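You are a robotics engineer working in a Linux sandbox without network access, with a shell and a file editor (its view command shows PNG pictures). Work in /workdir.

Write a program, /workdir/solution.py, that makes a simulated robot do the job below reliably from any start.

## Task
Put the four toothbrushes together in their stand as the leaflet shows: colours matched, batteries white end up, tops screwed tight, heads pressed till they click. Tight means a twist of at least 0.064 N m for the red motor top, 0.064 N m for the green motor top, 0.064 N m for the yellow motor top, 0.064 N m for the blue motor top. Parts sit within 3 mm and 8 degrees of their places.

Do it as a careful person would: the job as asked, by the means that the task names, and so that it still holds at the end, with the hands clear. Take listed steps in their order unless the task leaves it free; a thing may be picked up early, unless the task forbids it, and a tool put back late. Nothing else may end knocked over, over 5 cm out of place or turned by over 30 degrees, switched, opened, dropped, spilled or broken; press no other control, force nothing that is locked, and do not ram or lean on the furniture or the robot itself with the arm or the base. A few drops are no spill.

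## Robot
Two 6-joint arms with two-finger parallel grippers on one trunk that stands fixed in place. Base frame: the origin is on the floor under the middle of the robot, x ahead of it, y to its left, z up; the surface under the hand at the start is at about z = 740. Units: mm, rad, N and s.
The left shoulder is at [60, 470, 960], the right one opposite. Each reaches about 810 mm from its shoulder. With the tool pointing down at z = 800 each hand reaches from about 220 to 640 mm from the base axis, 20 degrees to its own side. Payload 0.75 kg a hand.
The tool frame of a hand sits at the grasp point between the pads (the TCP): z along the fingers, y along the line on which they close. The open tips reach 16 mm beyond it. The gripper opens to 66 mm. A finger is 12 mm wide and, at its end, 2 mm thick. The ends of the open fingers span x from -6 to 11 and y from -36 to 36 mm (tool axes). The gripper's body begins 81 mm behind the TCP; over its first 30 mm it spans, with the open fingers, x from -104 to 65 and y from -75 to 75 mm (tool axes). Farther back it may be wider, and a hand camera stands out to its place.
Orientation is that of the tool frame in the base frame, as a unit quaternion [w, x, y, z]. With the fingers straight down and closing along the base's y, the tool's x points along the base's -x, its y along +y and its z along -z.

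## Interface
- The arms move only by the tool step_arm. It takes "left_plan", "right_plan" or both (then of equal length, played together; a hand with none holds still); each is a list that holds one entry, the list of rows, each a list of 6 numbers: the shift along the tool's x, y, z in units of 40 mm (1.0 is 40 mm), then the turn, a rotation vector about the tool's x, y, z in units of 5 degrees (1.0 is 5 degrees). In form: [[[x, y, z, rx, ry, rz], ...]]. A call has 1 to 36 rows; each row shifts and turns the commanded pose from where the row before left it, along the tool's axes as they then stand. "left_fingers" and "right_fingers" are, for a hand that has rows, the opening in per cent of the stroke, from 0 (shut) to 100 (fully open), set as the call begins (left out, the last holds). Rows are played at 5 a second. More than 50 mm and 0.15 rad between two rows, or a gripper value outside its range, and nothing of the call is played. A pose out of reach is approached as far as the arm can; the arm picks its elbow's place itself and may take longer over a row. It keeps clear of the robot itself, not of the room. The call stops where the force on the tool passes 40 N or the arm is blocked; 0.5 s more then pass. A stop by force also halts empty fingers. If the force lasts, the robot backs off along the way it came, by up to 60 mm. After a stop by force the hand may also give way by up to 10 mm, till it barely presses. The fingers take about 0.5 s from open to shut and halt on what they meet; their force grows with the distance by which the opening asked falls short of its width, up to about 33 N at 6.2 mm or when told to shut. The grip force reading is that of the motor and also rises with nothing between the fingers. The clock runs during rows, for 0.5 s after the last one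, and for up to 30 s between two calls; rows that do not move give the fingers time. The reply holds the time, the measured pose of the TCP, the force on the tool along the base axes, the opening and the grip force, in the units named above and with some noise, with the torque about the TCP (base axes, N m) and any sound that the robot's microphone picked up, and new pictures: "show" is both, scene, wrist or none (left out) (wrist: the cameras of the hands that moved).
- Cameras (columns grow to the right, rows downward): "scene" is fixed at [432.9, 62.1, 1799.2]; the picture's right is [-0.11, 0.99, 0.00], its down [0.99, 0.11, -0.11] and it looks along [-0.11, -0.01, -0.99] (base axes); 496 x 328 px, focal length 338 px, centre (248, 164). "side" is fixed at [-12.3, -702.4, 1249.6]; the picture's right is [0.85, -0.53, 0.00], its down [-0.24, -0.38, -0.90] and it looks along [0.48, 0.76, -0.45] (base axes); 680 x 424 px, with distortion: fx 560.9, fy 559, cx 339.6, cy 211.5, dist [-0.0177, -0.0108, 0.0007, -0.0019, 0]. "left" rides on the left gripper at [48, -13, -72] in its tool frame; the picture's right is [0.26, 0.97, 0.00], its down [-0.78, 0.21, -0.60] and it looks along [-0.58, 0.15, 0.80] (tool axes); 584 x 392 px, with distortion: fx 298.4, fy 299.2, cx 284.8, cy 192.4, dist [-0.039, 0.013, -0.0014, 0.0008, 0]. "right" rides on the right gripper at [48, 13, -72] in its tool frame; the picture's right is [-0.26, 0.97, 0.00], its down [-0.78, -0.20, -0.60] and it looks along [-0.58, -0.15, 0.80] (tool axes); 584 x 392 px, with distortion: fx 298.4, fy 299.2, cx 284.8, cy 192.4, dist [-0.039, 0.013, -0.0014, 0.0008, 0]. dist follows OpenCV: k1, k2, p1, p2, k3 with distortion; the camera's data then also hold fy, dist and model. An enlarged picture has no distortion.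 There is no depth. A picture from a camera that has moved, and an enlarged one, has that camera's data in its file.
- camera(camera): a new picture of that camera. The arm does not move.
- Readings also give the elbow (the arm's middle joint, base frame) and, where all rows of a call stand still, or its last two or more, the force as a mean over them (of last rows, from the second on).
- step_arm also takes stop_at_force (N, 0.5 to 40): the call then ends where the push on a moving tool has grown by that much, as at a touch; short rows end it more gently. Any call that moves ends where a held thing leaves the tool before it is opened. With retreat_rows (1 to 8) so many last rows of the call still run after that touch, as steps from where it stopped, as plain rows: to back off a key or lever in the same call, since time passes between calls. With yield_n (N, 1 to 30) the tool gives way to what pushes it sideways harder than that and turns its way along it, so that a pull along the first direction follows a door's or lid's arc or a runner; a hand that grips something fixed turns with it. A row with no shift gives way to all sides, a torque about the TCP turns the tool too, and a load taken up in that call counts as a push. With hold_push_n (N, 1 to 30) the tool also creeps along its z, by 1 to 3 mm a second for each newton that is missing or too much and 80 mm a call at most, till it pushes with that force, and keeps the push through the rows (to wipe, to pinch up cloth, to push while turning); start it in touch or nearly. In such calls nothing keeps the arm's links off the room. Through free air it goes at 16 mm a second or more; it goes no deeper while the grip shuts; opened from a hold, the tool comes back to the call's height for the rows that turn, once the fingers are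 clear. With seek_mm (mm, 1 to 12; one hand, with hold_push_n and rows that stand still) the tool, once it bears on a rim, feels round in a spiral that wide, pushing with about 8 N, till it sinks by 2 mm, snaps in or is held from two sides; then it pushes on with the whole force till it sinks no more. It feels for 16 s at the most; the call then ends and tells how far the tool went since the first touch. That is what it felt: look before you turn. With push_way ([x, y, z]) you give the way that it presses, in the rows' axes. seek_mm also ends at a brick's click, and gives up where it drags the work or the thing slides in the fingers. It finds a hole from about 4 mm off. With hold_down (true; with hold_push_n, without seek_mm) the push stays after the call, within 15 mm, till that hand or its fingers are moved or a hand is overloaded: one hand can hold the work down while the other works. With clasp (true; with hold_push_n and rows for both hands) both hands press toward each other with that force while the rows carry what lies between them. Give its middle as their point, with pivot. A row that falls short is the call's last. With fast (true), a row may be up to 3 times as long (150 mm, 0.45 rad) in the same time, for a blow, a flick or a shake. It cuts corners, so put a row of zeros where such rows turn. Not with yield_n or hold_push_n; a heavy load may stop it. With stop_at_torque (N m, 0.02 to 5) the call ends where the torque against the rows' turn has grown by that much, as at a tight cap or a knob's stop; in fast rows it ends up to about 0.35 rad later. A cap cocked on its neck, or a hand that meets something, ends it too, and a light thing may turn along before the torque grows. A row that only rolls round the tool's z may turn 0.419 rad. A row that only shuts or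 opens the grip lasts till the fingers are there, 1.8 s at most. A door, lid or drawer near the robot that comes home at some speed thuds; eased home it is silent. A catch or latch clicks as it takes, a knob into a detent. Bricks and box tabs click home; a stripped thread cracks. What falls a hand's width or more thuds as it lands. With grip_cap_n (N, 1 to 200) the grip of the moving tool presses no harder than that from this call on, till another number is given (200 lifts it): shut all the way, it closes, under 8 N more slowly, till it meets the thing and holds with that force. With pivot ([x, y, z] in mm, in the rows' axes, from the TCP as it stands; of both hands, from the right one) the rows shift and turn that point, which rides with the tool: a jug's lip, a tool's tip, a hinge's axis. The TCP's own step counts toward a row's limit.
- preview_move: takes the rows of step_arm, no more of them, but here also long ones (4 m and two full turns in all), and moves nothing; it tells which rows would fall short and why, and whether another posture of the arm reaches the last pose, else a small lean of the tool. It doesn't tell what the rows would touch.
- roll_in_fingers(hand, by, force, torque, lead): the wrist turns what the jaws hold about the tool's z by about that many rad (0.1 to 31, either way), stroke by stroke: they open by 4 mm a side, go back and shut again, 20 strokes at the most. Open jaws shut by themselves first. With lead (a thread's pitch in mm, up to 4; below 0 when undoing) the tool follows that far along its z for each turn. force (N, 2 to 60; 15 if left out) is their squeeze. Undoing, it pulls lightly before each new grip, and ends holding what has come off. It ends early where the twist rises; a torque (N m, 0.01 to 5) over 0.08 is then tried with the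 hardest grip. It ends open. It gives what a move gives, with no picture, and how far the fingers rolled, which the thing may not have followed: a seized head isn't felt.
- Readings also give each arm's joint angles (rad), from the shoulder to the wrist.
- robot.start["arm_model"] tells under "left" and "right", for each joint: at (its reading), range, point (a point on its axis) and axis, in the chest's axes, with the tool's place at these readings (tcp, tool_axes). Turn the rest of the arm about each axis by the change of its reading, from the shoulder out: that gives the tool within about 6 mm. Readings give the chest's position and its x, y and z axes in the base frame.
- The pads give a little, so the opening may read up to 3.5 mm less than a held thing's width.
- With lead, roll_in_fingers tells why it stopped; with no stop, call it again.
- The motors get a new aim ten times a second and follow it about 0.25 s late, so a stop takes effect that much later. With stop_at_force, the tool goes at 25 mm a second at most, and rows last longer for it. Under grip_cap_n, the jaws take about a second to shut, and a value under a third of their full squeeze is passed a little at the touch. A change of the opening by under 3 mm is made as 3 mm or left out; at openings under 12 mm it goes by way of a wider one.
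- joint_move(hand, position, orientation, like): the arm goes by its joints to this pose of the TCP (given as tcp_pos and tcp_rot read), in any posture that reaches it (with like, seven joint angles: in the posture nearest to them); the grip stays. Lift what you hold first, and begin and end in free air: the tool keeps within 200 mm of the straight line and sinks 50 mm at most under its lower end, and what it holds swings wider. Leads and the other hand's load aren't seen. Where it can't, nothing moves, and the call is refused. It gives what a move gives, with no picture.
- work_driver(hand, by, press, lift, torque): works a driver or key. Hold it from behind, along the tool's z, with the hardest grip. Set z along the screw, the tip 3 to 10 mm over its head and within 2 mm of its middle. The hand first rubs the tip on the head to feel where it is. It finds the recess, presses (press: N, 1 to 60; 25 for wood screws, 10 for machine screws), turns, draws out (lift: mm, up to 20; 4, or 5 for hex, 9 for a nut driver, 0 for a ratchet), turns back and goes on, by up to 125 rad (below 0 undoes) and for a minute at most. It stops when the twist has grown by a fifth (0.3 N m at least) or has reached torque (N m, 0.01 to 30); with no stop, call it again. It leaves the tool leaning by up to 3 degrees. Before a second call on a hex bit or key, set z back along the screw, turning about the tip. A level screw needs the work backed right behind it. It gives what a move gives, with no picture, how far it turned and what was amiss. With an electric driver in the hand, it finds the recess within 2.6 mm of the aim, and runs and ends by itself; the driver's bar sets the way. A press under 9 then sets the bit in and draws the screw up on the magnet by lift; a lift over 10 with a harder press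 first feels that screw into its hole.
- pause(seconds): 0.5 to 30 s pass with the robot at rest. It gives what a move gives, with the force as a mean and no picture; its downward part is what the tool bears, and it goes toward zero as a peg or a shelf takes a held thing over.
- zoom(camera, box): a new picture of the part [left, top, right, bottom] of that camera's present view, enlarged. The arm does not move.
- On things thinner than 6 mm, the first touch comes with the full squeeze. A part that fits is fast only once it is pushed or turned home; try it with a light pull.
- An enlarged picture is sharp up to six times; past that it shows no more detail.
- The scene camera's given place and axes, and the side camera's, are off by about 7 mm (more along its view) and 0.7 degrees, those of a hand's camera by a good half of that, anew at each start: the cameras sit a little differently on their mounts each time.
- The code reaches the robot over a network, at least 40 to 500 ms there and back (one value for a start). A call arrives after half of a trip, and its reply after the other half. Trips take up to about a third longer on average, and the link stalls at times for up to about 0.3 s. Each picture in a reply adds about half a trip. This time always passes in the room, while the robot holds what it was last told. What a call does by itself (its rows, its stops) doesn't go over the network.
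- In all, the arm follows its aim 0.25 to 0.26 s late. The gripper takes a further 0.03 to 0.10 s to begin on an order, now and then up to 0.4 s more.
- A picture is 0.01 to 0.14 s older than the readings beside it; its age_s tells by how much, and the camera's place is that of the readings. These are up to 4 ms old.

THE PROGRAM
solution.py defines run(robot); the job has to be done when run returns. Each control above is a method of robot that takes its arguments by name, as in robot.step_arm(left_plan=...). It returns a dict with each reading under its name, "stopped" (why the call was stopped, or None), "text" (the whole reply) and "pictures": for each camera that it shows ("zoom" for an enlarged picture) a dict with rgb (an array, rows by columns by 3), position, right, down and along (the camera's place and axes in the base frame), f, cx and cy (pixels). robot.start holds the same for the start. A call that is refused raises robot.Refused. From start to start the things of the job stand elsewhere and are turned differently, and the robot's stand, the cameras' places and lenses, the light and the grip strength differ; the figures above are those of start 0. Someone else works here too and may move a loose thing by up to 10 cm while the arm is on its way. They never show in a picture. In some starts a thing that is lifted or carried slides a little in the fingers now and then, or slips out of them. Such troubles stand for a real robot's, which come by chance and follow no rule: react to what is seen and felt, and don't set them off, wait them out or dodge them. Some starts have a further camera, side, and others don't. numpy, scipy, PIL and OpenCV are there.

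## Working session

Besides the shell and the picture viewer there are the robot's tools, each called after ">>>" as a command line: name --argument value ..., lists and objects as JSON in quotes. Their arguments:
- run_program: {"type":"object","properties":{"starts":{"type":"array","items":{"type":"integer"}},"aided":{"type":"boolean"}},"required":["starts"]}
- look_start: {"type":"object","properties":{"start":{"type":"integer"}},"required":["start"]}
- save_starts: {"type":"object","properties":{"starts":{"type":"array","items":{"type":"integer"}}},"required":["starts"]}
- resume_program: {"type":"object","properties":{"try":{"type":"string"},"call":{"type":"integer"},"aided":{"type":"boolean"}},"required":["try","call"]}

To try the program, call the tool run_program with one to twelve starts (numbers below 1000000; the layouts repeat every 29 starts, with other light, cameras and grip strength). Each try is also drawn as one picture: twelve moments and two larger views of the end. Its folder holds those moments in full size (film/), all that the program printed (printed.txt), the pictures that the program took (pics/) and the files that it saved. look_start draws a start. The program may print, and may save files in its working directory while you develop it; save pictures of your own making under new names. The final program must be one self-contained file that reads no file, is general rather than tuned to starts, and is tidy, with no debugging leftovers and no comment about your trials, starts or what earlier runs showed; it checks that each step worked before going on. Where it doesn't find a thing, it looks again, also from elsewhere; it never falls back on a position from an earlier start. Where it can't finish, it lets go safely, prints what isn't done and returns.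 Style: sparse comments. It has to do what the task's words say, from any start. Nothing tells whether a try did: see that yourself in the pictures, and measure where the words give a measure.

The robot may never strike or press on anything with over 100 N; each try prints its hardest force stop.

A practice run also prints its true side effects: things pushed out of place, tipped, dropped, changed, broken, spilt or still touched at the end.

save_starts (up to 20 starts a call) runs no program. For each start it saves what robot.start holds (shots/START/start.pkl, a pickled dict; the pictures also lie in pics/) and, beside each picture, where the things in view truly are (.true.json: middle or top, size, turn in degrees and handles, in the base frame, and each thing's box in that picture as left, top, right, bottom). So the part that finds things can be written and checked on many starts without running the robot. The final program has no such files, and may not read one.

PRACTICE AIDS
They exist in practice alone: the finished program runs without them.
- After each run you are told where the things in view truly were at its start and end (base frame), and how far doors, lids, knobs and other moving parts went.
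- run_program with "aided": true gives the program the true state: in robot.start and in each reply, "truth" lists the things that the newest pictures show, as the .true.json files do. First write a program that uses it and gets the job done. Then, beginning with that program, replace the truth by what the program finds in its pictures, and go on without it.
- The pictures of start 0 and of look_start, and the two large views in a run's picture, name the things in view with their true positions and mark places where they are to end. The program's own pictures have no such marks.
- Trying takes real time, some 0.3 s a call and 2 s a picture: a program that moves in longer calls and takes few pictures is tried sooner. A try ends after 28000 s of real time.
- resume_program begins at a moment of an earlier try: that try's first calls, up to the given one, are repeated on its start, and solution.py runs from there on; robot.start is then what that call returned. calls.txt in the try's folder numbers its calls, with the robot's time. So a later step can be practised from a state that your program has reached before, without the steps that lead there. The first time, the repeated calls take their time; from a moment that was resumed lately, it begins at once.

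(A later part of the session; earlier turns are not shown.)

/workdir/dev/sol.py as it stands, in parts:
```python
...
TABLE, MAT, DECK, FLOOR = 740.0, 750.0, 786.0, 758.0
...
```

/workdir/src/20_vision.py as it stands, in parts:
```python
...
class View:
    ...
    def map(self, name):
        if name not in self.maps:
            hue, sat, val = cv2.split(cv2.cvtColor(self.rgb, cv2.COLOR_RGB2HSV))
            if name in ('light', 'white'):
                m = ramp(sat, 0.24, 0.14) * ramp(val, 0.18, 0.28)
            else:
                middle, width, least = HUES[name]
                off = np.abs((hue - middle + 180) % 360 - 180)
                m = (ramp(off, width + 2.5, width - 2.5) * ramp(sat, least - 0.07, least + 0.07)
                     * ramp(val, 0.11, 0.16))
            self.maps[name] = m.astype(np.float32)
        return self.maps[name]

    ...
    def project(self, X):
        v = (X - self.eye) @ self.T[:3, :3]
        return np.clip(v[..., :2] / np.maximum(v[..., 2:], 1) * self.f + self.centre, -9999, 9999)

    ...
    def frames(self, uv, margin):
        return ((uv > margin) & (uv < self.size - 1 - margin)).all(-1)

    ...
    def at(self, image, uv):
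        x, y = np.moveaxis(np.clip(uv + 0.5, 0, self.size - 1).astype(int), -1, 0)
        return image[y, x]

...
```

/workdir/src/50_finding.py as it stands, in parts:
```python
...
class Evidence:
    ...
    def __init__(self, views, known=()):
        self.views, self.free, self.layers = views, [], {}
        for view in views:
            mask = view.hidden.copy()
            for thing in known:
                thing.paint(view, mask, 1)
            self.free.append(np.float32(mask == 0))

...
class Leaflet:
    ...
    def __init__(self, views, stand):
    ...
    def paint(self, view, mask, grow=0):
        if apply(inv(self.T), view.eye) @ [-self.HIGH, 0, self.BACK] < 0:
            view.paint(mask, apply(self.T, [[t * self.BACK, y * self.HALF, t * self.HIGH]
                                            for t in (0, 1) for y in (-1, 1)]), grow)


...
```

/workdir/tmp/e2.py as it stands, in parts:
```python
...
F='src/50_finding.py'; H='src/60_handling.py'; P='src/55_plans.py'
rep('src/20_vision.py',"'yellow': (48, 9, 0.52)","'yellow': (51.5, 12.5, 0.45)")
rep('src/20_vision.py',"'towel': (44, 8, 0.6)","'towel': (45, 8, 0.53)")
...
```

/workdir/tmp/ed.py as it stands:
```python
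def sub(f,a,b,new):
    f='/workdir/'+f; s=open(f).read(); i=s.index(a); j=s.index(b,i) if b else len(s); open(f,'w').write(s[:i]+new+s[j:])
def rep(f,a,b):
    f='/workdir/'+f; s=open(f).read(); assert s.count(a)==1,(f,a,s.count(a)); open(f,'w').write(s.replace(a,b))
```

```bash
cd /workdir && cat src/30_parts.py
```

```text
# ---------------------------------------------------------------- parts

class Solid:
    """A body of revolution about z: rows of height, radius and the colour up to the next row."""

    def __init__(self, rows, T=np.eye(4), bore=None):
        self.s, self.r = np.array([row[:2] for row in rows], float).T
        self.colours = [row[2] for row in rows[:-1]]
        self.T, self.bore = T, bore

    def distance(self, T, X):
        """Roughly the signed distance from the surface, where T is the pose of the whole part."""
        L = apply(inv(T @ self.T), X)
        s, r = L[..., 2], np.hypot(L[..., 0], L[..., 1])
        d = np.inf
        for s0, s1, r0, r1 in zip(self.s, self.s[1:], self.r, self.r[1:]):
            if s1 > s0:
                a, b = r - np.interp(s, (s0, s1), (r0, r1)), np.maximum(s0 - s, s - s1)
                d = np.minimum(d, np.hypot(np.maximum(a, 0), np.maximum(b, 0))
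                               + np.minimum(np.maximum(a, b), 0))
        return d

    def slices(self, T):
        T = T @ self.T
        rims = [circle(apply(T, [0, 0, s]), r, T[:3, :3], 16)[0] for s, r in zip(self.s, self.r)]
        return [np.vstack(pair) for pair in zip(rims, rims[1:])]

    def balls(self):
        s = np.linspace(self.s[0], self.s[-1], int((self.s[-1] - self.s[0]) / 6) + 3)[1:-1]
        r = np.minimum(np.interp(s, self.s, self.r), np.minimum(s - self.s[0], self.s[-1] - s))
        rims = [circle(self.s[k] * UP, self.r[k] - 1, count=8)[0] for k in (0, -1)]
        return np.c_[apply(self.T, np.vstack([np.outer(s, UP), *rims])), np.r_[r, np.ones(16)]]

    def surface(self):
        out = circle(0, 1, count=8)[0]
        count = int((self.s[-1] - self.s[0]) / 9) + 2
        rings = [(s, np.interp(s, self.s, self.r), out, self.colours[np.searchsorted(self.s, s) - 1])
                 for s in self.s[0] + (np.arange(count) + 0.5) / count * (self.s[-1] - self.s[0])]
        if self.r[-1] < 9:
            rings += [(self.s[k], 0.7 * self.r[k], 0 * out + way, self.colours[k]) for k, way in ((0, -UP), (-1, UP))]
        X, normals, names = map(np.concatenate, zip(*[(s * UP + r * out, n, [c] * 8) for s, r, n, c in rings if c]))
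        return apply(self.T, X), normals @ self.T[:3, :3].T, names

    def outline(self, T, eye, colour, spacing):
        """The edges that are seen from the eye: outer outline, borders of colours, bore."""
        T = T @ self.T
        p, a = T[:3, 3], T[:3, 2]
        h = (eye - p) @ a
        e1 = unit(eye - p - h * a + 1e-6)
        e2, rho = np.cross(a, e1), (eye - p) @ e1
        axes = np.c_[e1, e2, a]
        names = [colour if c == 'own' else c for c in self.colours]
        normals = unit(np.c_[np.diff(self.s), -np.diff(self.r)])
        normals = np.vstack([[0, -1], normals, [0, 1]])
        names = [names[0]] + names + [names[-1]]
        outer, inner = [], []
        for k, (s, r) in enumerate(zip(self.s, self.r)):
            X, along, out = circle(p + s * a, r, axes, int(2 * np.pi * r / spacing) + 6)
            (r0, s0), (r1, s1) = normals[k:k + 2]
            below = r0 * (rho * out @ e1 - r) + s0 * (h - s) > 0
            above = r1 * (rho * out @ e1 - r) + s1 * (h - s) > 0
            way = out * (r0 + r1) + a * (s0 + s1)
            for shown, name in ((below & ~above, names[k]), (above & ~below, names[k + 1])):
                outer.append((X[shown], along[shown], way[shown], name))
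            for name, other, sign in ((names[k], names[k + 1], 1), (names[k + 1], names[k], -1)):
                if name in HUES and other == 'white':
                    front = dot(out, unit(eye - X)) > 0.15
                    inner.append((X[front], along[front], sign * a, name))
            if k + 1 < len(self.s) and r1 > 0.5:
                t = np.linspace(0, 1, int((self.s[k + 1] - s) / spacing) + 3)[1:-1, None]
                ss, rr = s + t * (self.s[k + 1] - s), r + t * (self.r[k + 1] - r)
                c = (r - s1 * (h - s) / r1) / rho
                for sign in (1, -1) if abs(c) < 1 else ():
                    out = c * e1 + sign * np.sqrt(1 - c * c) * e2
                    outer.append((p + ss * a + rr * out, r1 * a - s1 * out, r1 * out + s1 * a,
                                  names[k + 1]))
        for s, r, sign in self.bore or ():
            if sign * (h - s) > 0.3 * rho:
                inner.append((*circle(p + s * a, r, axes, 16), 'dark'))
        return outer, inner


DISC = pose(rot_y(-np.pi / 2), (0, 0, 62))
SHAPES = {
    'handle': [Solid([(0, 12.87, 'own'), (70, 12.87, 'own'), (70, 10, 'own'), (80, 9.8)],
                     bore=[(80, 8.15, 1)])],
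    'battery': [Solid([(0, 7, 'own'), (40.6, 7.08, 'white'), (40.7, 7.27, 'white'), (49, 7.27)])],
    'top': [Solid([(0, 12.95, 'own'), (4, 13.15, 'white'), (10, 13.3, 'white'), (16.8, 13.2, 'own'),
                   (18, 12.95, 'own'), (40, 12.95, 'own'), (56.2, 9.4, 'own'), (56.2, 2, ''), (80, 2)])],
    'ring': [Solid([(0, 8.4, 'own'), (8.8, 8.4)], bore=[(0, 2.6, -1), (8.8, 2.6, 1)])],
    'head': [Solid([(0, 7, 'white'), (19.5, 7.05, 'white'), (44, 3.7, 'white'), (57, 3.6)]),
             Solid([(-3.4, 6.65, 'white'), (3, 6.6, 'cyan'), (3.1, 6.05, 'cyan'), (10, 6.05)], DISC)]}
LENGTH = {'handle': 80, 'battery': 50, 'top': 80, 'ring': 8.8, 'head': 69}
WIDTH = {'handle': 25.8, 'battery': 14.2, 'top': 26, 'ring': 16.8, 'head': 14.1}
# heights on a brush: where a part's foot enters, where the part is let go and where it ends
ENTRY = {'handle': 28, 'battery': 80, 'top': 80, 'ring': 150, 'head': 150}
RELEASE = {'handle': 0, 'battery': 56, 'top': 76, 'ring': 131, 'head': 135.3}
SEAT = {'handle': 0, 'battery': 38, 'top': 70, 'ring': 126.4, 'head': 135.3}
PITCH = 2.0
RING_OVER = pose(rot_y(np.pi), LENGTH['ring'] * UP)
TABLE, MAT, DECK, FLOOR = 740.0, 750.0, 786.0, 758.0


class Part:
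    """A loose part. Its z runs from its foot upward as assembled; bristles point along -x."""

    def __init__(self, kind, colour, T):
        self.kind, self.colour, self.T = kind, colour, T
        self.solids, self.length = SHAPES[kind], LENGTH[kind]
        self.covered = -np.inf

    def __str__(self):
        return self.kind if self.kind in ('battery', 'head') else f'{self.colour} {self.kind}'

    @property
    def axis(self):
        return self.T[:3, 2]

    @property
    def middle(self):
        return self.point(self.length / 2)

    def point(self, s):
        return self.T[:3, 3] + s * self.T[:3, 2]

    def twins(self):
        """The part in the other poses in which it looks much the same."""
        turns = {'handle': pose(DOWN, np.outer([80, 70], UP)), 'head': pose(rot_z(np.array([-90, -20, 20, 90, 180]) * DEG))}
        return [self.at(self.T @ turn) for turn in turns.get(self.kind, ())]

    def at(self, T):
        moved = copy(self)
        moved.T = T
        return moved

    def distance(self, X):
        return np.min([solid.distance(self.T, X) for solid in self.solids], 0)

    def balls(self, T):
        return placed(T, np.vstack([solid.balls() for solid in self.solids]))

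    def hull(self):
        return np.vstack([X for solid in self.solids for X in solid.slices(self.T)])

    def surface(self):
        """Points on the surface in the part's own axes, their normals and their colours."""
        X, normals, names = map(np.concatenate, zip(*[solid.surface() for solid in self.solids]))
        return X, normals, np.where(names == 'own', self.colour, names)

    def paint(self, view, mask, grow=0):
        for solid in self.solids:
            for X in solid.slices(self.T):
                view.paint(mask, X, grow)

    def edges(self, view):
        spacing = max(1.2, 3 * view.depth(self.middle) / view.f)
        outlines = [s.outline(self.T, view.eye, self.colour, spacing) for s in self.solids]
        outer = [piece for o in outlines for piece in o[0]]
        edges = Edges(outer + [piece for o in outlines for piece in o[1]])
        beside = edges.X + 0.4 * edges.normals(view.eye)
        ray = unit(beside - view.eye)
        run = np.linspace(-1, 1, 41) * np.abs(np.linspace(-1, 1, 41)) * self.length
        hit = self.distance(beside[:, None] + run[:, None] * ray[:, None]) < 0
        is_outer = np.arange(len(beside)) < sum(len(piece[0]) for piece in outer)
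        covered = np.where(is_outer, hit.any(1), hit[:, run < -3].any(1))
        spaced = np.diff(np.cumsum(norm(np.cross(edges.along, ray)) + 0.1) // 1, prepend=0) > 0
        return edges.keep(spaced & ~covered & (edges.name != '') & (edges.X[:, 2] > self.covered))


class Brush(Part):
    """What stands in one hole of the stand so far."""

    def __init__(self, colour, foot):
        self.kind, self.colour, self.T, self.foot = 'brush', colour, pose(p=foot), foot
        self.solids, self.length, self.covered = [], 0, DECK + 1
        self.kinds, self.slack = [], 0
        self.receive(None)

    def under(self, point, radius=15):
        return norm((point - self.foot)[:2]) < radius

    def receive(self, part):
        """A part has been let go here; from where it was looked at, and how far off it seemed."""
        self.newcomer, self.eyes, self.offsets = part, [], []

    def proud(self, kind):
        """How far the brush stands up beyond the entry for a part."""
        return max(self.length - ENTRY[kind], 0)

    def add(self, kind):
        lift = pose(p=SEAT[kind] * UP)
        for solid in map(copy, SHAPES[kind]):
            solid.T, solid.colours = lift @ solid.T, [colour or 'white' for colour in solid.colours]
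            self.solids.append(solid)
        self.length = max(self.length, SEAT[kind] + LENGTH[kind])
        self.kinds.append(kind)
        self.slack, self.newcomer = 2 * (kind == 'top'), None


def fit_part(part, views, prior, reaches=(4, 2.5, 1.5, 0.8, 0.5), others=(), focus=None, blind=0):
    """Move a part onto its outlines in the views; prior is the information about its present pose.
    Outlines may swell a little, far ones do not tell the range of the point at the height focus, and
    each of several views may slip by its doubt. Gives the share of the edges that are in place."""
    start, masks = part.T, [np.zeros_like(view.hidden) for view in views]
    for view, mask in zip(views, masks):
        for other in others:
            nearer = norm(other.middle - view.eye) < norm(part.middle - view.eye)
            if other is not part and (nearer or other.colour == part.colour):
                other.paint(view, mask, 2)
    sights = [part.point(part.length / 2 if focus is None else focus) - view.eye for view in views]
    errors = np.zeros((len(views), 5))
    for reach in reaches:
        T, about = part.T, part.middle
        H, g = prior.copy(), prior @ twist(T, start, about)
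        counts, sums = [], []
        for view, mask, sight, error in zip(views, masks, sights, errors):
            scale = view.f / max(view.depth(about), 25)
            pixels = np.clip(reach * scale, 2, 40)
            part.T = shifted(T, error[:3] + error[4] * unit(sight))
            edges = part.edges(view)
            edges.keep(view.at(mask, view.project(edges.X)) == 0)
            offset, J, count = edges.search(view, pixels, about)
            J = np.c_[J, J[:, :3], norm(J[:, :3]), J[:, :3] @ unit(sight)]
            left = offset - J[:, 9] * error[3]
            weight = robust(left, pixels / 2) * 2
            Hv, gv = J.T @ (J * weight[:, None]), J.T @ (weight * (left + J[:, 6:] @ error))
            spread = block_diag(view.doubt * (len(views) > 1) + 1e-8 * np.eye(3), 0.04 ** 2,
                                max((norm(sight) / 130) ** 3, blind) ** 2)
            slack = np.linalg.inv(Hv[6:, 6:] + np.linalg.inv(spread))
            H, g = H + Hv[:6, :6] - Hv[:6, 6:] @ slack @ Hv[6:, :6], g + gv[:6] - Hv[:6, 6:] @ slack @ gv[6:]
            sums.append((slack, Hv[6:, :6], gv[6:]))
            counts.append(((np.abs(left) < max(1.2, 0.5 * scale)).sum(), count))
        step = np.linalg.solve(H, g)
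        part.T, errors = twisted(T, step, about), [slack @ (gv - Hv @ step) for slack, Hv, gv in sums]
    for view, error, (agree, expected) in zip(views, errors, counts):
        view.slip, view.share = error[:3], agree / (expected + 6)
    agree, expected = np.sum(counts, 0)
    return agree / (expected + 6)


def best_fit(fit, trials, margin=0):
    """The best that fit gives (share, part, ...) for some trials and for the twins of the best among them."""
    best = None
    for trial in trials:
        result = fit(trial)
        best = result if best is None or result[0] > best[0] + margin else best
    twin = max(map(fit, best[1].twins()), key=lambda result: result[0], default=best)
    return twin if twin[0] > best[0] + 0.05 else best
```

```bash
cd /workdir && cat src/50_finding.py; sed -n 45,110p src/35_stand.py; cat src/45_eyes.py
```

```text
# ---------------------------------------------------------------- finding things

def grid(x, y, spacing):
    return np.mgrid[x[0]:x[1]:spacing, y[0]:y[1]:spacing, 0:1].reshape(3, -1).T


def around(point, radius, spacing):
    return grid(*(point[:2, None] + [-radius, radius]), spacing)


class Evidence:
    """The colours that some views show beside the things that are known."""

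    def __init__(self, views, known=()):
        self.views, self.free, self.layers = views, [], {}
        for view in views:
            mask = view.hidden.copy()
            for thing in known:
                thing.paint(view, mask, 1)
            self.free.append(np.float32(mask == 0))

    def share(self, name, middles, offsets, normals=None):
        """For each middle, the share of the points around it that are seen in a colour."""
        total = np.zeros((len(middles), 2))
        for k, view in enumerate(self.views):
            inside = np.flatnonzero(view.frames(view.project(middles), -view.f * norm(offsets).max() / 300))
            if (k, name) not in self.layers:
                self.layers[k, name] = cv2.merge([self.free[k] * view.map(name), self.free[k]])
            for chunk in np.array_split(inside, len(inside) // 20000 + 1) if len(inside) else ():
                v = (np.float32((middles[chunk] - view.eye) @ view.T[:3, :3])[:, None]
                     + np.float32(offsets @ view.T[:3, :3]))
                uv = v[..., :2] * (view.f / np.maximum(v[..., 2:], 1)) + view.centre
                seen = cv2.remap(self.layers[k, name], np.float32(uv), None, cv2.INTER_NEAREST)
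                weight = np.ones(seen.shape[:2]) if normals is None else 2 * ramp(
                    unit(view.eye - middles[chunk]) @ normals.T, 0.1, 0.4)
                total[chunk] += (weight[:, None] @ seen)[:, 0] / len(offsets)
        return total[:, 0] / (total[:, 1] + 0.15 * np.sqrt(len(self.views)) + len(self.views) / 30)


class Leaflet:
    """The leaflet that leans back behind the mat; its pose is that of its lower edge."""
    HALF, BACK, HIGH = 210, 145, 262

    def __init__(self, views, stand):
        evidence, best = Evidence(views, [stand]), -1
        spots = apply(stand.T, grid((125, 300), (-250, 250), 5)) + (TABLE + 5) * UP
        slope = unit([self.BACK, 0, self.HIGH])
        for yaw in np.arange(-20, 21, 4) * DEG:
            R = stand.T[:3, :3] @ rot_z(yaw)
            inner, outer = (np.array([y * EY + d * slope for y in np.linspace(-190, 190, 7)] + [
                side * (self.HALF - d) * EY + t * slope for side in (-1, 1) for t in (20, 60, 110, 170)]) @ R.T
                for d in (6, -12))
            score = evidence.share('light', spots, inner) - evidence.share('light', spots, outer)
            if score.max() > best:
                best, self.T = score.max(), pose(R, spots[score.argmax()])

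    def distance(self, X):
        L = apply(inv(self.T), X)
        return np.max([L @ unit([-self.HIGH, 0, self.BACK]), np.abs(L[..., 1]) - self.HALF,
                       L[..., 2] - self.HIGH, -L[..., 0]], 0) - 4

    def paint(self, view, mask, grow=0):
        if apply(inv(self.T), view.eye) @ [-self.HIGH, 0, self.BACK] < 0:
            view.paint(mask, apply(self.T, [[t * self.BACK, y * self.HALF, t * self.HIGH]
                                            for t in (0, 1) for y in (-1, 1)]), grow)


def cloth_outline(view):
    """The patches in the colours of the towel and the shirt that are too large to be parts."""
    outline = np.zeros_like(view.hidden)
    for name, breadth in (('towel', 10), ('shirt', 3)):
        mask = np.uint8(cv2.blur(view.map(name), (7, 7)) > 0.4) & (view.hidden == 0)
        for contour in cv2.findContours(mask, cv2.RETR_EXTERNAL, cv2.CHAIN_APPROX_SIMPLE)[0]:
            scale = view.f / view.depth(view.cast(contour.mean((0, 1)), MAT + 30))
            if cv2.contourArea(contour) > 1500 * scale ** 2:
                patch = cv2.drawContours(0 * mask, [cv2.convexHull(contour) if name == 'shirt' else contour], 0, 1, -1)
                cut = not view.shows(contour[:, 0] + np.array([[[4, 4]], [[-4, -4]]]), 0).all()
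                if distance_transform_edt(patch).max() > (2 if cut else 3) * breadth * scale:
                    outline |= cv2.dilate(patch, np.ones((5, 5), np.uint8))
    return outline


class Cloths:
    """The space that the towel and the shirt take up, carved from their outlines."""
    CELL, CORNER, SIZE = 8, np.array([150, -700, TABLE + 4]), (88, 184, 24)

    def __init__(self, views, outlines, parts=()):
        X = self.CORNER + self.CELL * np.moveaxis(np.indices(self.SIZE), 0, -1)
        seen, outlined, tinted, towel = np.zeros((4,) + self.SIZE)
        for view, outline in zip(views, outlines):
            uv, unknown = view.project(X), view.hidden & ~outline
            for part in parts:
                part.paint(view, unknown, 1)
            visible = view.frames(uv, 3) & (view.at(unknown, uv) == 0)
            tint = cv2.blur(view.map('towel') + view.map('shirt'), (9, 9)) > 0.2
            seen, outlined = seen + visible, outlined + visible * view.at(outline, uv)
            tinted += visible * view.at(outline | tint, uv)
            towel += visible * view.at(view.map('towel') - view.map('shirt'), uv)
        solid = (tinted > 0.65 * seen) & (outlined > 0.2 * seen) & (X[..., 2] < TABLE + np.where(towel > 0, 105, 40))
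        # only a low corner can stick out with nothing under it
        solid[..., 2:] = np.cumprod(solid[..., 2:], 2)
        solid[-1, -1, -1] = 1
        self.field = self.CELL * distance_transform_edt(1 - solid)

    def distance(self, X):
        cells = np.clip(np.round((X - self.CORNER) / self.CELL), 0, np.subtract(self.SIZE, 1)).astype(int)
        return self.field[cells[..., 0], cells[..., 1], cells[..., 2]]


def rests(kind):
    """The ways in which a part can rest, and how likely each is."""
    yaws = rot_z(np.arange(0, 360, 15) * DEG)
    lying = yaws @ rot_y(np.pi / 2)
    ways = {'head': [(yaws[::2], 1)],
            'ring': [(yaws[:1], 1), (lying[:12:2], 0.85), (yaws[::2] @ rot_y(50 * DEG), 0.8)],
            'top': [(yaws[:1], 1), (lying, 1)]}.get(kind, [(yaws[:1], 1), (lying, 1), ([DOWN], 0.7)])
    return [(R, odds) for group, odds in ways for R in group]


def lying_heads(evidence, spots, stand):
    """A lying head mostly hides its bristles, so it is sought as a white bar on darker ground."""
    def stands_out(inside, outside):
        return evidence.share('bright', spots, inside) - evidence.share('bright', spots, outside)

    for view in evidence.views:
        stand.mark_bright(view)
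    spots = spots[np.argsort(-stands_out(circle(0, 2, count=4)[0], circle(0, 18, count=12)[0]))[:300]]
    widths = [(-22, 4.5), (-14, 4.5), (-6, 4.5), (2, 4), (10, 3), (18, 1.5), (26, 1.5), (37, 4)]
    inside, outside = (np.array([(0, side * (y + margin), z) for z, y in widths for side in (-1, 1)]) for margin in (0, 6))
    outside = np.vstack([outside, [[0, 0, -30], [0, 0, 49]] * 2])
    for R in rot_z(np.arange(0, 360, 10) * DEG) @ rot_y(-87 * DEG):
        score = stands_out(inside @ R.T, outside @ R.T)
        yield from ((max(score[k], 0), 0.6, pose(R, spots[k] - 25 * R[:, 2])) for k in np.argsort(-score)[:10])


def guesses(part, evidence, spots):
    """Poses of rest at the spots, with how well they explain the colours in the views and their odds."""
    X, normals, names = part.surface()
    found, likely, hull = [], {}, part.hull()

    def lone(middles):
        """A ring is a small spot of its colour, and no piece of a larger patch."""
        return 1 - evidence.share(part.colour, middles, circle(0, 19, count=8)[0]) if part.kind == 'ring' else 1

    for R, odds in rests(part.kind):
        low, high = (hull @ R[2]).min(), (hull @ R[2]).max()
        # the lower flank of a standing part mirrors the table
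        true_colour = (X @ R[2] > low + 0.4 * (high - low)) | (names == 'white') | (high - low < 40)
        key = X[true_colour & (names == part.colour)].mean(0)
        height = key @ R[2] - low
        level = round(height / 4)
        if level not in likely:
            out = np.vstack([circle(0, 1, count=4)[0], [UP] if height < 20 else np.zeros((0, 3))])
            score = evidence.share(part.colour, spots + height * UP, 4 * out, out)
            best = np.argsort(-score)[:3000]
            best = best[np.argsort(-score[best] * lone(spots[best] + height * UP))[:300]]
            likely[level] = spots[best[score[best] > 0.1]]
        middles = likely[level] + height * UP
        score = lone(middles)
        for name in set(names):
            own = true_colour & (names == name)
            share = evidence.share(name, middles, (X[own] - key) @ R.T, normals[own] @ R.T)
            score = score * share ** (1 if name == part.colour else 0.5)
        found += [(score[k], odds, pose(R, middles[k] - R @ key)) for k in peaks(score, middles)[:25]]
    return found


def peaks(score, X):
    """The best point of each small square, in the order of their scores."""
    order = np.argsort(-score)
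    return order[np.sort(np.unique(X[order, :2] // 10, axis=0, return_index=True)[1])]


def resting(part, shift, lift):
    """What is known of a part that rests somewhere near its present pose."""
    lean = 0.3 if abs(part.axis[2]) > 0.99 else 8
    return certainty([shift, shift, lift, lean, lean, 15])


def search(kind, colour, views, spots, world, others, known=(), least=0.1):
    """The part that the views show best at one of the spots, or None. Beside a cloth, colours tell less."""
    spots = spots + np.outer(world.stand.ground(spots), UP)
    found = guesses(Part(kind, colour, np.eye(4)), Evidence(views, [world.stand, *others, *known]), spots)
    if kind == 'head':
        found += lying_heads(Evidence(views, [*others, *known]), spots + 8 * UP, world.stand)
    found = [(score, odds * (0.7 + 0.3 * ramp(world.cloths.distance(T[:3, 3]), 15, 35)), T) for score, odds, T in found]
    best, tried = (None, least), []
    for score, odds, T in sorted(found, key=lambda guess: -guess[0] * guess[1]):
        part, weight = Part(kind, colour, T), np.sqrt(score) * odds
        if len(tried) == (6 if kind != 'ring' else 14):
            break
        near = [(norm(part.middle - p), part.axis @ a) for p, a in tried if norm(part.middle - p) < 40]
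        if weight < best[1] or len(near) > 8 or any(apart < 12 and alike > 0.85 for apart, alike in near):
            continue
        tried.append((part.middle, part.axis))
        sharp = [view.f / norm(view.eye - part.middle) * view.shows(view.project(part.hull())).mean() ** 2
                 for view in views]
        clear = [views[k] for k in np.argsort(sharp)[::-1][:4] if sharp[k] > 0.1]
        share = fit_part(part, clear, resting(part, 5, 2), (5, 3, 2, 1.2), others) if clear else 0
        if weight * share > best[1]:
            best = (part, weight * share)
    return best[0]


def chamfer(view, ring):
    """How plainly the face of a ring that a close view shows has a second edge round its bore."""
    normal = ring.axis * np.sign((view.eye - ring.middle) @ ring.axis)
    centre = ring.middle + normal * ring.length / 2
    aslant = (centre - view.eye) / ((view.eye - centre) @ normal) + normal
    axes = np.c_[unit(aslant), np.cross(normal, unit(aslant)), normal]
    out, tone = np.roll(circle(0, 1, axes, 120)[0], 24, 0), view.rgb.sum(2)

    def step(centres, radius):
        inner, outer = (sample(tone, view.project(centres[:, None] + (radius + d) * out)) for d in (-0.13, 0.13))
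        return (outer - inner) / np.median(outer)

    centres = centre + grid((-3, 3), (-3, 3), 0.07) @ axes.T
    rims = centres[step(centres, 2.6).mean(1).argmax()] + np.outer([0.4, 0.5, 0.6], aslant)
    edge, grain = (np.abs(step(rims, r)[:, :48].reshape(3, 6, 8).mean(2)).mean(1).max() for r in (3.12, 3.9))
    return edge - grain


def right_way_up(ring, view, former):
    """A ring's pose with the chamfered face as its foot; if no face is seen, with its axis near the former."""
    facing = unit(view.eye - ring.middle) @ ring.axis
    wrong = (chamfer(view, ring) > 0.045) == (facing > 0) if abs(facing) > 0.3 else ring.axis @ former < 0
    return ring.T @ RING_OVER if wrong else ring.T


def slides(arm, views, others):
    """Poses between the fingers that explain the colours in the views, the best first."""
    part, evidence, found = arm.held, Evidence(views, others), []
    X, normals, names = part.surface()
    X, pad = X - part.length / 2 * UP, apply(arm.T, 9 * UP)
    for tip in np.arange(-96, 97, 12) * DEG:
        R = arm.T[:3, :3] @ rot_y(tip) @ arm.hold[:3, :3]
        reach = np.array([WIDTH[part.kind] / 2 + 3, part.length / 2 + 6])
        steps = grid(*np.c_[-reach, reach], 2.5)
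        middles = pad + steps[:, :2] @ [np.cross(arm.T[:3, 1], R[:, 2]), R[:, 2]]
        score = np.prod([evidence.share(name, middles, X[names == name] @ R.T, normals[names == name] @ R.T)
                         for name in set(names)], 0)
        found += [(score[k], pose(R, middles[k] - part.length / 2 * R[:, 2])) for k in np.argsort(-score)[[0, 6]]]
    return [T for _, T in sorted(found, key=lambda guess: -guess[0])[:8]]
            pieces += [(*side, 'vivid') for side in label]
            pieces.append((*circle(self.hole(colour), 13.65), 'dark'))
        for X, along, out in rectangle(self.T, -119.8, 119.8, -324.6, 324.6, MAT, 6):
            if (view.eye - X[0]) @ out < -20:
                pieces.append((X, along, out, 'mat'))
        return Edges(pieces)

    def paint(self, view, mask, grow=0):
        view.paint(mask, apply(self.T, [[x, y, DECK] for x in (-35, -17) for y in (-115, 115)]), grow)

    def mark_bright(self, view):
        """Give a view a map of the white that is not the stand's own grey."""
        body, white, value = np.zeros_like(view.hidden), view.map('white'), view.rgb.max(-1)
        view.paint(body, apply(self.T, np.array(list(product((-42, 42), (-127, 127), (MAT, DECK))))), 1)
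        level = np.percentile(np.r_[value[body * white > 0.5], 1], 70)
        view.maps['bright'] = np.float32(white * np.where(body, ramp(value / level, 1.1, 1.25), 1))

    def grey(self, view):
        uv = view.project(apply(self.T, self.patches()['light']))
        return np.median(view.at(view.rgb, uv[view.shows(uv)]), 0)


def find_stand(view):
    """The stand as a fixed camera sees it, or None. Corrects that camera's colours and pose."""
    stand, best = Stand(np.eye(4)), 0.4
    tone = np.log(view.rgb + 0.03)
    spots = np.mgrid[250:650:4, -300:300:4, 0:1].reshape(3, -1).T
    uv = view.project(spots + DECK * UP)
    spots = spots[view.shows(uv) & (shade(view.at(view.rgb, uv), 'vivid') < 0.35)]
    for yaw in np.arange(-45, 46, 3) * DEG if len(spots) else ():
        *labels, deck = (view.at(tone, view.project(spots[:, None] + X @ rot_z(yaw).T))
                         for X in stand.patches().values())
        tints = (np.mean(labels, 2) - deck.mean(1)) @ LABELS.T
        score = np.minimum(tints.max(0), 0.3).sum(1) - deck.std(1).sum(1) - np.std(labels, 2).mean((0, 2))
        if score.max() > best:
            best, found = score.max(), (yaw, spots[score.argmax()], tints[:, score.argmax()].argmax(1))
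    if best == 0.4 or len(set(found[2])) < 4:
        return None
    stand.T, stand.colours = pose(rot_z(found[0]), found[1]), [COLOURS[k] for k in found[2]]
    view.balance(stand.grey(view))
    given = view.T
    if not locate(view, stand, certainty([10, 10, 10, 1, 1, 3]), 3):
        return None
    seen_at = apply(given @ inv(view.T), apply(stand.T, [[0, -100, DECK], [0, 100, DECK]]))
    dx, dy, _ = seen_at[1] - seen_at[0]
    T = pose(rot_z(np.arctan2(-dx, dy)), seen_at.mean(0) * [1, 1, 0])
    view.T, stand.T = T @ inv(stand.T) @ view.T, T
    return stand


def aim_roughly(view, stand):
    """Turn the camera by up to some degrees, so that the stand's colours fall into place."""
    span = 0.19 * view.f
    shifts = np.mgrid[-span:span:57j, -span:span:57j].reshape(2, -1, 1).T[0][:, None]
    tone = np.log(view.rgb + 0.03)
    maps = {name: ramp(tone @ np.float32(tint), 0.15, 0.4) for name, tint in zip(COLOURS, LABELS)}
    maps['light'] = view.map('light')
    maps = {name: cv2.GaussianBlur(m, (0, 0), span / 28) for name, m in maps.items()}
    given, best = view.T, (-1,)
    for roll in np.arange(-8, 9, 2) * DEG:
        view.T = given @ pose(rot_z(roll))
        score = sum(view.at(maps[name], view.project(apply(stand.T, X)) + shifts).sum(1)
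                    for name, X in stand.patches().items())
        if score.max() > best[0]:
            best = (score.max(), view.T, shifts[score.argmax(), 0])
    view.T = best[1]


# ---------------------------------------------------------------- looking

class Eyes:
    """Takes pictures and finds out from where they were taken."""

    def __init__(self, link, arms):
        self.link, self.arms, self.stand = link, arms, None
        self.gains = {name: np.ones(3) for name in link.readings['pictures']}
        self.lenses = {arm: View(link.readings['pictures'][arm.side], np.ones(3)) for arm in arms}

    def fixed_views(self, name):
        """Enlarged views of the table from a fixed camera. The first call also finds the stand."""
        picture = self.link.call('camera', camera=name)['pictures'][name]
        whole = View(picture, self.gains[name])
        middle = self.enlarge(name, whole, np.array([[x, y, MAT] for x in (300, 560) for y in (-220, 320)]))
        stand = find_stand(middle)
        if stand is None:
            raise Trouble(f'the {name} camera does not show the stand')
        self.stand, self.gains[name] = self.stand or stand, middle.gains
        whole = View(picture, middle.gains)
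        whole.T = self.stand.T @ inv(stand.T) @ middle.T @ inv(middle.given) @ whole.given
        tiles = [apply(self.stand.T, [[x + i, y + j, MAT + 20] for i in (-125, 125) for j in (-160, 160)])
                 for x, y in ((-80, -300), (-80, 0), (-80, 300), (130, -300), (130, 300))]
        return [self.enlarge(name, whole, tile) for tile in tiles]

    def plain_view(self, arm, picture):
        """A hand camera's picture at the pose that the calibration gives, with the fingers masked."""
        view = View(picture, self.gains[arm.side])
        for hand in self.arms:
            hand.refresh()
        view.T = arm.T @ arm.camera @ inv(arm.read_pose() @ arm.mount) @ view.given
        for hand, side in product(self.arms, (-1, 1)):
            if hand is arm or side * unit(view.eye - hand.T[:3, 3]) @ hand.T[:3, 1] > -0.3:
                view.paint(view.hidden, apply(hand.T, finger_corners(hand.reading('gripper_width'), side)))
        grow = np.ones((int(view.f / (60 if len(arm.sightings) > 5 else 10)) | 1,) * 2, np.uint8)
        dark = cv2.dilate((view.rgb.max(2) < 0.2).astype(np.uint8), np.ones((5, 5), np.uint8))
        view.hidden = cv2.dilate(view.hidden, grow) & dark | cv2.erode(view.hidden, grow)
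        return view

    def hand_view(self, arm, picture, parts):
        """The same, placed by the stand where that is in sight, which also improves the calibration."""
        view, J = self.plain_view(arm, picture), arm.camera_at(arm.read)[1]
        doubt = J @ arm.spread @ J.T + np.linalg.inv(SLACK)
        blur = np.sqrt(np.trace(doubt[3:, 3:]))
        fingers = view.hidden.copy()
        for part in parts:
            part.paint(view, view.hidden, 2)
        if blur > 0.6 * DEG:
            aim_roughly(view, self.stand)
            doubt = np.linalg.inv(certainty([15, 15, 15, 4, 4, 4]))
        found = locate(view, self.stand, np.linalg.inv(doubt * 4), view.f * min(0.033, 8 * blur))
        if found:
            if not arm.sightings:
                view.balance(self.stand.grey(view))
                self.gains[arm.side] = view.gains
            arm.learn(arm.read, view.T, *found)
            arm.correct((view.T @ inv(arm.camera) - arm.T)[:3, 3])
        else:
            view.T = arm.T @ arm.camera
        view.doubt = arm.doubt = (0.5 if found else 4) * np.eye(3)
        view.hidden = fingers
        return view

    def zoom(self, name, view, X):
        """The part of a view that shows the points X, enlarged six times at the most."""
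        uv = view.project(X)
        half = view.size / 2 * np.clip((np.ptp(uv, axis=0) / view.size).max(), 1 / 6, 1)
        middle = np.clip((uv.min(0) + uv.max(0)) / 2, half, view.size - half)
        box = [int(round(x)) for x in np.r_[middle - half, middle + half]]
        return self.link.call('zoom', camera=name, box=box)['pictures']['zoom']

    def enlarge(self, name, view, X):
        close = View(self.zoom(name, view, X), self.gains[name])
        close.T = view.T @ inv(view.given) @ close.given
        return close

    def close_up(self, arm, X):
        lens = self.lenses[arm]
        lens.T = arm.T @ arm.camera
        shown = lens.frames(lens.project(X), -20)
        return self.plain_view(arm, self.zoom(arm.side, lens, X[shown] if shown.any() else X))
```

```bash
cd /workdir && cat tmp/mem.py; cat tmp/ed.py; cat dev/svt.py; cat dev/log.py
```

```text
import sys,resource,tracemalloc; sys.path.insert(0,'/workdir/dev')
from sv import *
print('start',rss())
n,job,hands,fixed,w,calls=next(surveys('/workdir/runs/038_start150')); job.world.parts=[]; job.loose=list(LOOSE)
print('views',rss(),[v.rgb.shape for v in (hands[0],fixed[0])],len(hands),len(fixed))
tracemalloc.start()
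def wrap(o,name):
    f=getattr(o,name)
    def g(*a,**k):
        tracemalloc.reset_peak(); b=tracemalloc.get_traced_memory()[0]; r=f(*a,**k); c,p=tracemalloc.get_traced_memory()
        if name not in seen or p>seen[name][2]: seen[name]=(b,c,p)
        return r
    setattr(o,name,g)
seen={}
for nme in('Cloths','search','Leaflet'): wrap(sol,nme)
job.world.leaflet=None; t=time.time(); job.identify(hands+fixed); print('identify',rss(),time.time()-t)
views=None; hands=fixed=None
wrap(Planner,'plan'); wrap(sol,'plan_hold')
b=job.world.brushes['red']
for p in job.world.parts[::5]: Planner(job.world,job.arms,p).plan(job.on(b,RELEASE[p.kind]))
Planner(job.world,job.arms,job.world.parts[-1]).plan(job.on(b,RELEASE['ring']))
sol.plan_hold(job.world,job.arms,b)
print({k:[x>>20 for x in v] for k,v in seen.items()},rss())
def sub(f,a,b,new):
    f='/workdir/'+f; s=open(f).read(); i=s.index(a); j=s.index(b,i) if b else len(s); open(f,'w').write(s[:i]+new+s[j:])
def rep(f,a,b):
    f='/workdir/'+f; s=open(f).read(); assert s.count(a)==1,(f,a,s.count(a)); open(f,'w').write(s.replace(a,b))
import sys; sys.path.insert(0,'/workdir/dev')
from sv import *
KN={'brush handle':'handle','motor top':'top','name ring':'ring','battery':'battery','brush head':'head'}
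import inspect as I
src=I.getsource(sol.search).replace("    return best[0]","    if best[0]: best[0].q=best[1]\n    return best[0]"); exec(src,sol.__dict__)
for a in sys.argv[1:]:
    S,*ks=a.split(':'); run=glob.glob(f'/workdir/runs/03*_start{S}')[-1]
    for k,(n,job,hands,fixed,w,calls) in enumerate(surveys(run)):
        if ks and str(k) not in ks: continue
        t0=time.time(); job.world.brushes=w.brushes; renew(job); job.world.parts=[]
        job.loose=[x for x in LOOSE if x[1] not in w.brushes or x[0] not in w.brushes[x[1]].kinds]
        for kind,c in(('battery','purple'),('head','cyan')):
            for b in w.brushes.values():
                if kind in b.kinds: job.loose.remove((kind,c))
        job.identify(hands+fixed); st=w.stand; out=[]
        truth=[t for m in range(n-21,n+1) if m in calls for t in calls[m]['r'].get('truth') or []]
        for p in job.world.parts:
            c=[t for t in truth if KN.get(t['name'].split(' ',1)[1])==p.kind and (p.kind in('battery','head') or t['name'].startswith(p.colour))]
            t=min(c,key=lambda t:norm(t['centre']-p.middle)) if c else None; tl=angle(p.axis,UP)/DEG; L=apply(inv(st.T),p.middle)
            onpin=p.kind=='head' and abs(L[0]-88)<3 and abs(abs(abs(L[1])-205)-30)<3 and tl<3
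            good=onpin or t and norm(t['centre']-p.middle)<26 and (abs(tl-t['tilt'])<15 or p.kind=='ring' and abs(180-tl-t['tilt'])<25)
            if os.environ.get('ALL') or (t or p.kind!='top') and not good or p.q<.3: out.append(f"{'' if good else '?'}{p}{L[:2].round().astype(int)}t{tl:.0f}q{p.q:.2f}"+(f"(T{t['tilt']})" if t and not good and norm(t['centre']-p.middle)<30 else ''))
        cl=job.world.cloths; X=cl.CORNER+cl.CELL*np.argwhere(cl.field[:-1,:-1,0]==0).__array__()@np.eye(2,3)
        print(S,k,n,f'{len(job.world.parts)}/{len(job.loose)}',f'{time.time()-t0:.0f}s','cloth',[(X[:,1]*s>0).sum() for s in(1,-1)],*out,flush=True)
import pickle as _pk, os as _os, time as _time, sys as _sys, builtins as _bi, traceback as _tb
np.set_printoptions(precision=1,suppress=True,linewidth=220)
START=int(_os.getcwd().split('start')[-1].split('_')[0])
_logf=open('log.pkl','wb'); _txt=open('log.txt','w'); NCALL=[0]; _t0=_time.time(); NOW=[0]; LAST={}; DEPTH=[0]; JOB=[None]; TRUTH={}
import types as _ty
_m=_ty.ModuleType('sol'); _sys.modules['sol']=_m
for _k,_v in list(globals().items()):
    if isinstance(_v,type) and _v.__module__==__name__: _v.__module__='sol'; setattr(_m,_k,_v)
def rec(kind,**d): _pk.dump(dict(kind=kind,n=NCALL[0],**d),_logf); _logf.flush()
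def _f(x):
    if isinstance(x,(float,np.floating)): return f'{x:.2f}'
    if isinstance(x,Arm): return x.side
    return str(x)
def say(*a): _bi.print(f'[{NCALL[0]} {NOW[0]:.0f}s]'+' '*DEPTH[0],*map(_f,a),file=_txt,flush=True)
LIMIT=(14000,25); NTRY=[0]
def print(*a): NTRY[0]+=1; say('PRINT',*a); _bi.print(f'[{NCALL[0]}]',' '.join(map(str,a)).replace('Trying again: ','')[:60])
_call=Link.call
def _logged(self,control,**kw):
    if _time.time()-_t0>LIMIT[0] or NTRY[0]>LIMIT[1]: raise RuntimeError('dev limit')
    r=_call(self,control,**kw); NCALL[0]+=1; NOW[0]=r.get('time_s',NOW[0])
    f=sorted(_os.listdir('pics'),key=lambda n:(int(n.split('_')[0]),n))[-1] if r['pictures'] else None
    for p in r['pictures'].values(): p['file']=LAST['file']='pics/'+f
    rec('call',name=control,kw=kw,r={k:v for k,v in r.items() if k!='pictures'},file=f,wall=_time.time()-_t0)
    for t in r.get('truth') or []: TRUTH[t['name']]=t
    LAST['truth']=r.get('truth') or LAST.get('truth',[])
    extra=[x[:150] for x in r['text'].split('\n') if not x.startswith(('left_','right_','time_s','chest','left joints','right joints','pictures','truth','stops so far'))]
    if control not in('zoom','camera') and extra: say('>',extra)
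    return r
Link.call=_logged
def _wrap(cls,name,before=None,after=None):
    f=getattr(cls,name)
    def g(self,*a,**k):
        s=before(self,*a,**k) if before else None; DEPTH[0]+=1
        try: r=f(self,*a,**k)
        except Trouble as e: say('!!',name,e); raise
        finally: DEPTH[0]-=1
        try: after and after(self,r,s,*a,**k)
        except Exception: say('LOGBUG',name,_tb.format_exc()[-300:])
        return r
    setattr(cls,name,g)
_vi=View.__init__
def _view_init(self,picture,gains): _vi(self,picture,gains); self.file=picture.get('file')
View.__init__=_view_init
def keep(tag,v,parts,**k):
    rec('fit',tag=tag,file=v.file,T=v.T,gains=v.gains,hidden=np.packbits(v.hidden>0),parts=[copy(p) for p in parts if p is not None and p.solids],**k)
def _hv(self,v,pred,arm,*a,**k):
    d=twist(pred,v.T,arm.T[:3,3]); LAST['view']=v
    rec('view',file=v.file,side=arm.side,T=v.T,pred=pred,located=v.doubt[0,0]<1,gains=v.gains,tool=arm.T,read=arm.read,width=arm.reading('gripper_width'),camera=arm.camera,fix=arm.fix)
    say('view',v.file[5:-4],'innov' if v.doubt[0,0]<1 else 'unlocated',*([d[:3],'nudge',arm.nudge] if v.doubt[0,0]<1 else []))
_wrap(Eyes,'hand_view',lambda s,arm,*a,**k:arm.camera_at(arm.read)[0],_hv)
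_wrap(Eyes,'close_up',None,lambda s,r,*a,**k:LAST.update(close=r))
_fit=fit_part
def fit_part(part,*a,**k):
    r=_fit(part,*a,**k); LAST.setdefault('shares',[]).append(round(float(r),2)); return r
def shares(): return LAST.pop('shares',[])
def tilt(p): return round(angle(p.axis,UP)/DEG)
def gdesc(G): return round(np.arctan2(-G[2,0],-G[2,2])/DEG)
def near_truth(p):
    c=[t for t in LAST.get('truth',[]) if p.kind in t['name'] and (p.kind in('battery','head') or p.colour in t['name'])]
    if not c: return ''
    t=min(c,key=lambda t:norm(t['centre']-p.middle)); return f"TRUE {t['centre']} t{t['tilt']} y{t['yaw']}"
def snapshot(job):
    d={k:v for k,v in job.__dict__.items()}; link=job.link; rb,rd=link.robot,link.readings; link.robot=link.readings=None
    _pk.dump(d,open(f'state_{NCALL[0]}.pkl','wb')); link.robot,link.readings=rb,rd
def _mount(s,kind,brush,*a): JOB[0]=s; say('=== MOUNT',kind,brush); snapshot(s)
_wrap(Job,'mount',_mount)
for _n in('run_down','tighten'): _wrap(Job,_n,lambda s,b,n=_n:(say('===',n,b),JOB.__setitem__(0,s),snapshot(s)))
for _n in('let_go','put_away','set_down','insert','offer'): _wrap(Job,_n,lambda s,*a,n=_n,**k:say(n))
_wrap(Job,'survey',lambda s:say('survey'),lambda s,r,_:(shares(),say('found',len(s.world.parts),'of',len(s.loose),*[f'{p}{p.middle.round().astype(int)}t{tilt(p)}' for p in s.world.parts]),rec('world',world=s.world)))
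_wrap(Planner,'plan',None,lambda s,m,*a:say('plan',s.part,m.arm,'cost',m.cost,'take',gdesc(m.take),'give',gdesc(m.give),'open',m.opening,'tip s',apply(m.take,16*UP)[2],'' if m.final else f'STAGE {m.goal[:3,3]} {m.goal[:3,2]}'))
_wrap(Job,'measure',lambda s,arm,p,v:(p.middle,shares()),lambda s,r,o,arm,p,v:(say('measure',p,r,'moved',p.middle-o[0],'tilt',tilt(p),'nudge',arm.nudge,shares()[:8],near_truth(p)),keep('measure',LAST['close'],[p],truth=near_truth(p))))
_wrap(Job,'refind',None,lambda s,r,_,p,v,rad,*a:say('refind',p,r,p.middle) if rad>50 or not r else None)
def _sh(s,r,o,arm,own,second=None,others=()):
    say('held',r,'foot',arm.held.point(0)-o[0][:3,3],'turn',log_rot(arm.held.T[:3,:3]@o[0][:3,:3].T)/DEG,shares(),[round(float(v.share),2) for v in (own,second) if v],near_truth(arm.held))
    for v in [own]+[second]*bool(second): keep('held',v,[arm.held,*others])
_wrap(Job,'see_held',lambda s,arm,*a,**k:(arm.held.T,shares()),_sh)
_wrap(Job,'align',lambda s,arm,v,*a:(v.eye.copy(),shares()),lambda s,r,o,arm,v,b,h:say('align',arm,v.eye-o[0],shares()) if b.solids else None)
_wrap(Job,'watch',None,lambda s,v,o,spy,t,*a,**k:say('watch',spy,'from',(v.eye-t).round()))
def _gl(s,r,o,arm,b):
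    p=b.newcomer; say('glimpse',p,r is not None,p.point(0)-b.foot-SEAT[p.kind]*UP,log_rot(p.T[:3,:3])/DEG,shares(),near_truth(p)); keep('inspect',LAST['close'],[p,b])
_wrap(Job,'glimpse',lambda s,*a:shares(),_gl)
_wrap(Job,'inspect',None,lambda s,r,o,arm,b:say('inspect',b,r))
_wrap(Job,'straighten',lambda s,arm,g:say('straighten',(g[:3,3]-arm.held.point(0))[:2],tilt(arm.held)))
_ch=chamfer
def chamfer(v,p):
    r=_ch(v,p); say('chamfer','%.3f'%r,'slant',round(angle(v.eye-p.middle,p.axis)/DEG),near_truth(p)); return r
_wrap(Job,'top_height',lambda s,*a:shares(),lambda s,r,o,h,t:(say('top z',r,shares(),near_truth(t)),keep('topz',LAST['close'],[t])))
_wrap(Arm,'settle',lambda s,T,*a,**k:NCALL[0],lambda s,r,o,T,*a,**k:say('settle',s.foot(T)-s.foot(s.T),'n',NCALL[0]-o,'bend',s.q[2]-.19))
def _bd(s,r,T,force,path=(),rest=0,**k):
    say('bear',force,k.get('seek_mm',''),'moved',s.T[:3,3]-T[:3,3],*(['foot',s.held.point(0)-min((b.foot for b in JOB[0].world.brushes.values()),key=lambda f:norm(f-s.held.point(0)))] if s.held else []),'F',s.reading('wrist_force'),'Tq',s.reading('wrist_torque'))
_wrap(Arm,'bear_down',lambda s,*a,**k:s.T,_bd)
_wrap(Arm,'press',lambda s,*a:s.T,lambda s,r,T,*a:say('press',s.link.clicked,s.T[:3,3]-T[:3,3]))
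_wrap(Arm,'close',None,lambda s,r,*a:say('closed',s.reading('gripper_width'),s.reading('grip_force')))
_pd=plan_draw
def plan_draw(*a):
    way,lean=_pd(*a); say('draw way',way,'lean',norm(lean)/DEG); return way,lean
_ps=plan_hold
def plan_hold(*a):
    h,G,s=_ps(*a); say('hold',h,gdesc(G),G[2,3],'turn',gdesc(s.poses[0]),s.sweep/DEG,s.cost); return h,G,s
_run=run; _init=Job.__init__; RESUME=(open('/workdir/tmp/resume.txt').read().split() if _os.path.exists('/workdir/tmp/resume.txt') else None)
def run(robot):
    if robot.start['time_s']>0:
        def init(self,robot):
            self.__dict__.update(_pk.load(open(RESUME[0],'rb'))); self.link.robot,self.link.readings=robot,robot.start; NCALL[0]=int(RESUME[0].split('_')[-1][:-4])
        Job.__init__=init; Job.calibrate=lambda s:None
    try: _run(robot)
    except Exception as e: say(_tb.format_exc()); _bi.print('CRASH',repr(e)[:100])
    finally: say('END wall',_time.time()-_t0,'cpu',_time.process_time())
```

```bash
cd /workdir && cp -r src tmp/src_038 && export OMP_NUM_THREADS=1 OPENBLAS_NUM_THREADS=1 && cat > tmp/e1.py <<'EOF'
from ed import *
rep('src/20_vision.py',"""            self.maps[name] = m.astype(np.float32)
        return self.maps[name]""","""            self.maps[name] = np.uint8(255 * m)
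        return self.maps[name] / np.float32(255)""")
rep('src/35_stand.py',"np.float32(white * np.where(body","np.uint8(255 * white * np.where(body")
rep('src/50_finding.py',"self.free.append(np.float32(mask == 0))","self.free.append(mask == 0)")
rep('src/50_finding.py',"cv2.merge([self.free[k] * view.map(name), self.free[k]])","np.uint8(255 * np.dstack([self.free[k] * view.map(name), self.free[k]]))")
rep('src/50_finding.py',"len(inside) // 20000 + 1","len(inside) // 5000 + 1")
rep('src/50_finding.py',"[:, 0] / len(offsets)","[:, 0] / (255 * len(offsets))")
sub('src/50_finding.py',"    def __init__(self, views, outlines, parts=()):","        # only a low corner",'''    def __init__(self, views, outlines, parts=()):
        X = np.float32(self.CORNER + self.CELL * np.moveaxis(np.indices(self.SIZE), 0, -1))
        seen, outlined, tinted, towel = np.zeros((4,) + self.SIZE, np.float32)
        for view, outline in zip(views, outlines):
            uv, unknown = np.array([view.project(slab) for slab in X], np.float32), view.hidden & ~outline
            for part in parts:
                part.paint(view, unknown, 1)
            visible = view.frames(uv, 3) & (view.at(unknown, uv) == 0)
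            tint = cv2.blur(view.map('towel') + view.map('shirt'), (9, 9)) > 0.2
            seen, outlined = seen + visible, outlined + visible * view.at(outline, uv)
            tinted += visible * view.at(outline | tint, uv)
            towel += visible * view.at(view.map('towel') - view.map('shirt'), uv)
        solid = (tinted > 0.65 * seen) & (outlined > 0.2 * seen) & (X[..., 2] < TABLE + np.where(towel > 0, 105, 40))
''')
EOF
cd tmp && python3 e1.py && cd .. && python3 build.py && python3 tmp/mem.py
```

```text
start (79, 79)
views (166, 177) [(392, 584, 3), (328, 496, 3)] 12 5
identify (255, 255) 30.0270733833313
{'Leaflet': [0, 3, 18], 'Cloths': [44, 47, 80], 'search': [44, 44, 65], 'plan': [3, 3, 16], 'plan_hold': [3, 3, 24]} (255, 255)
```

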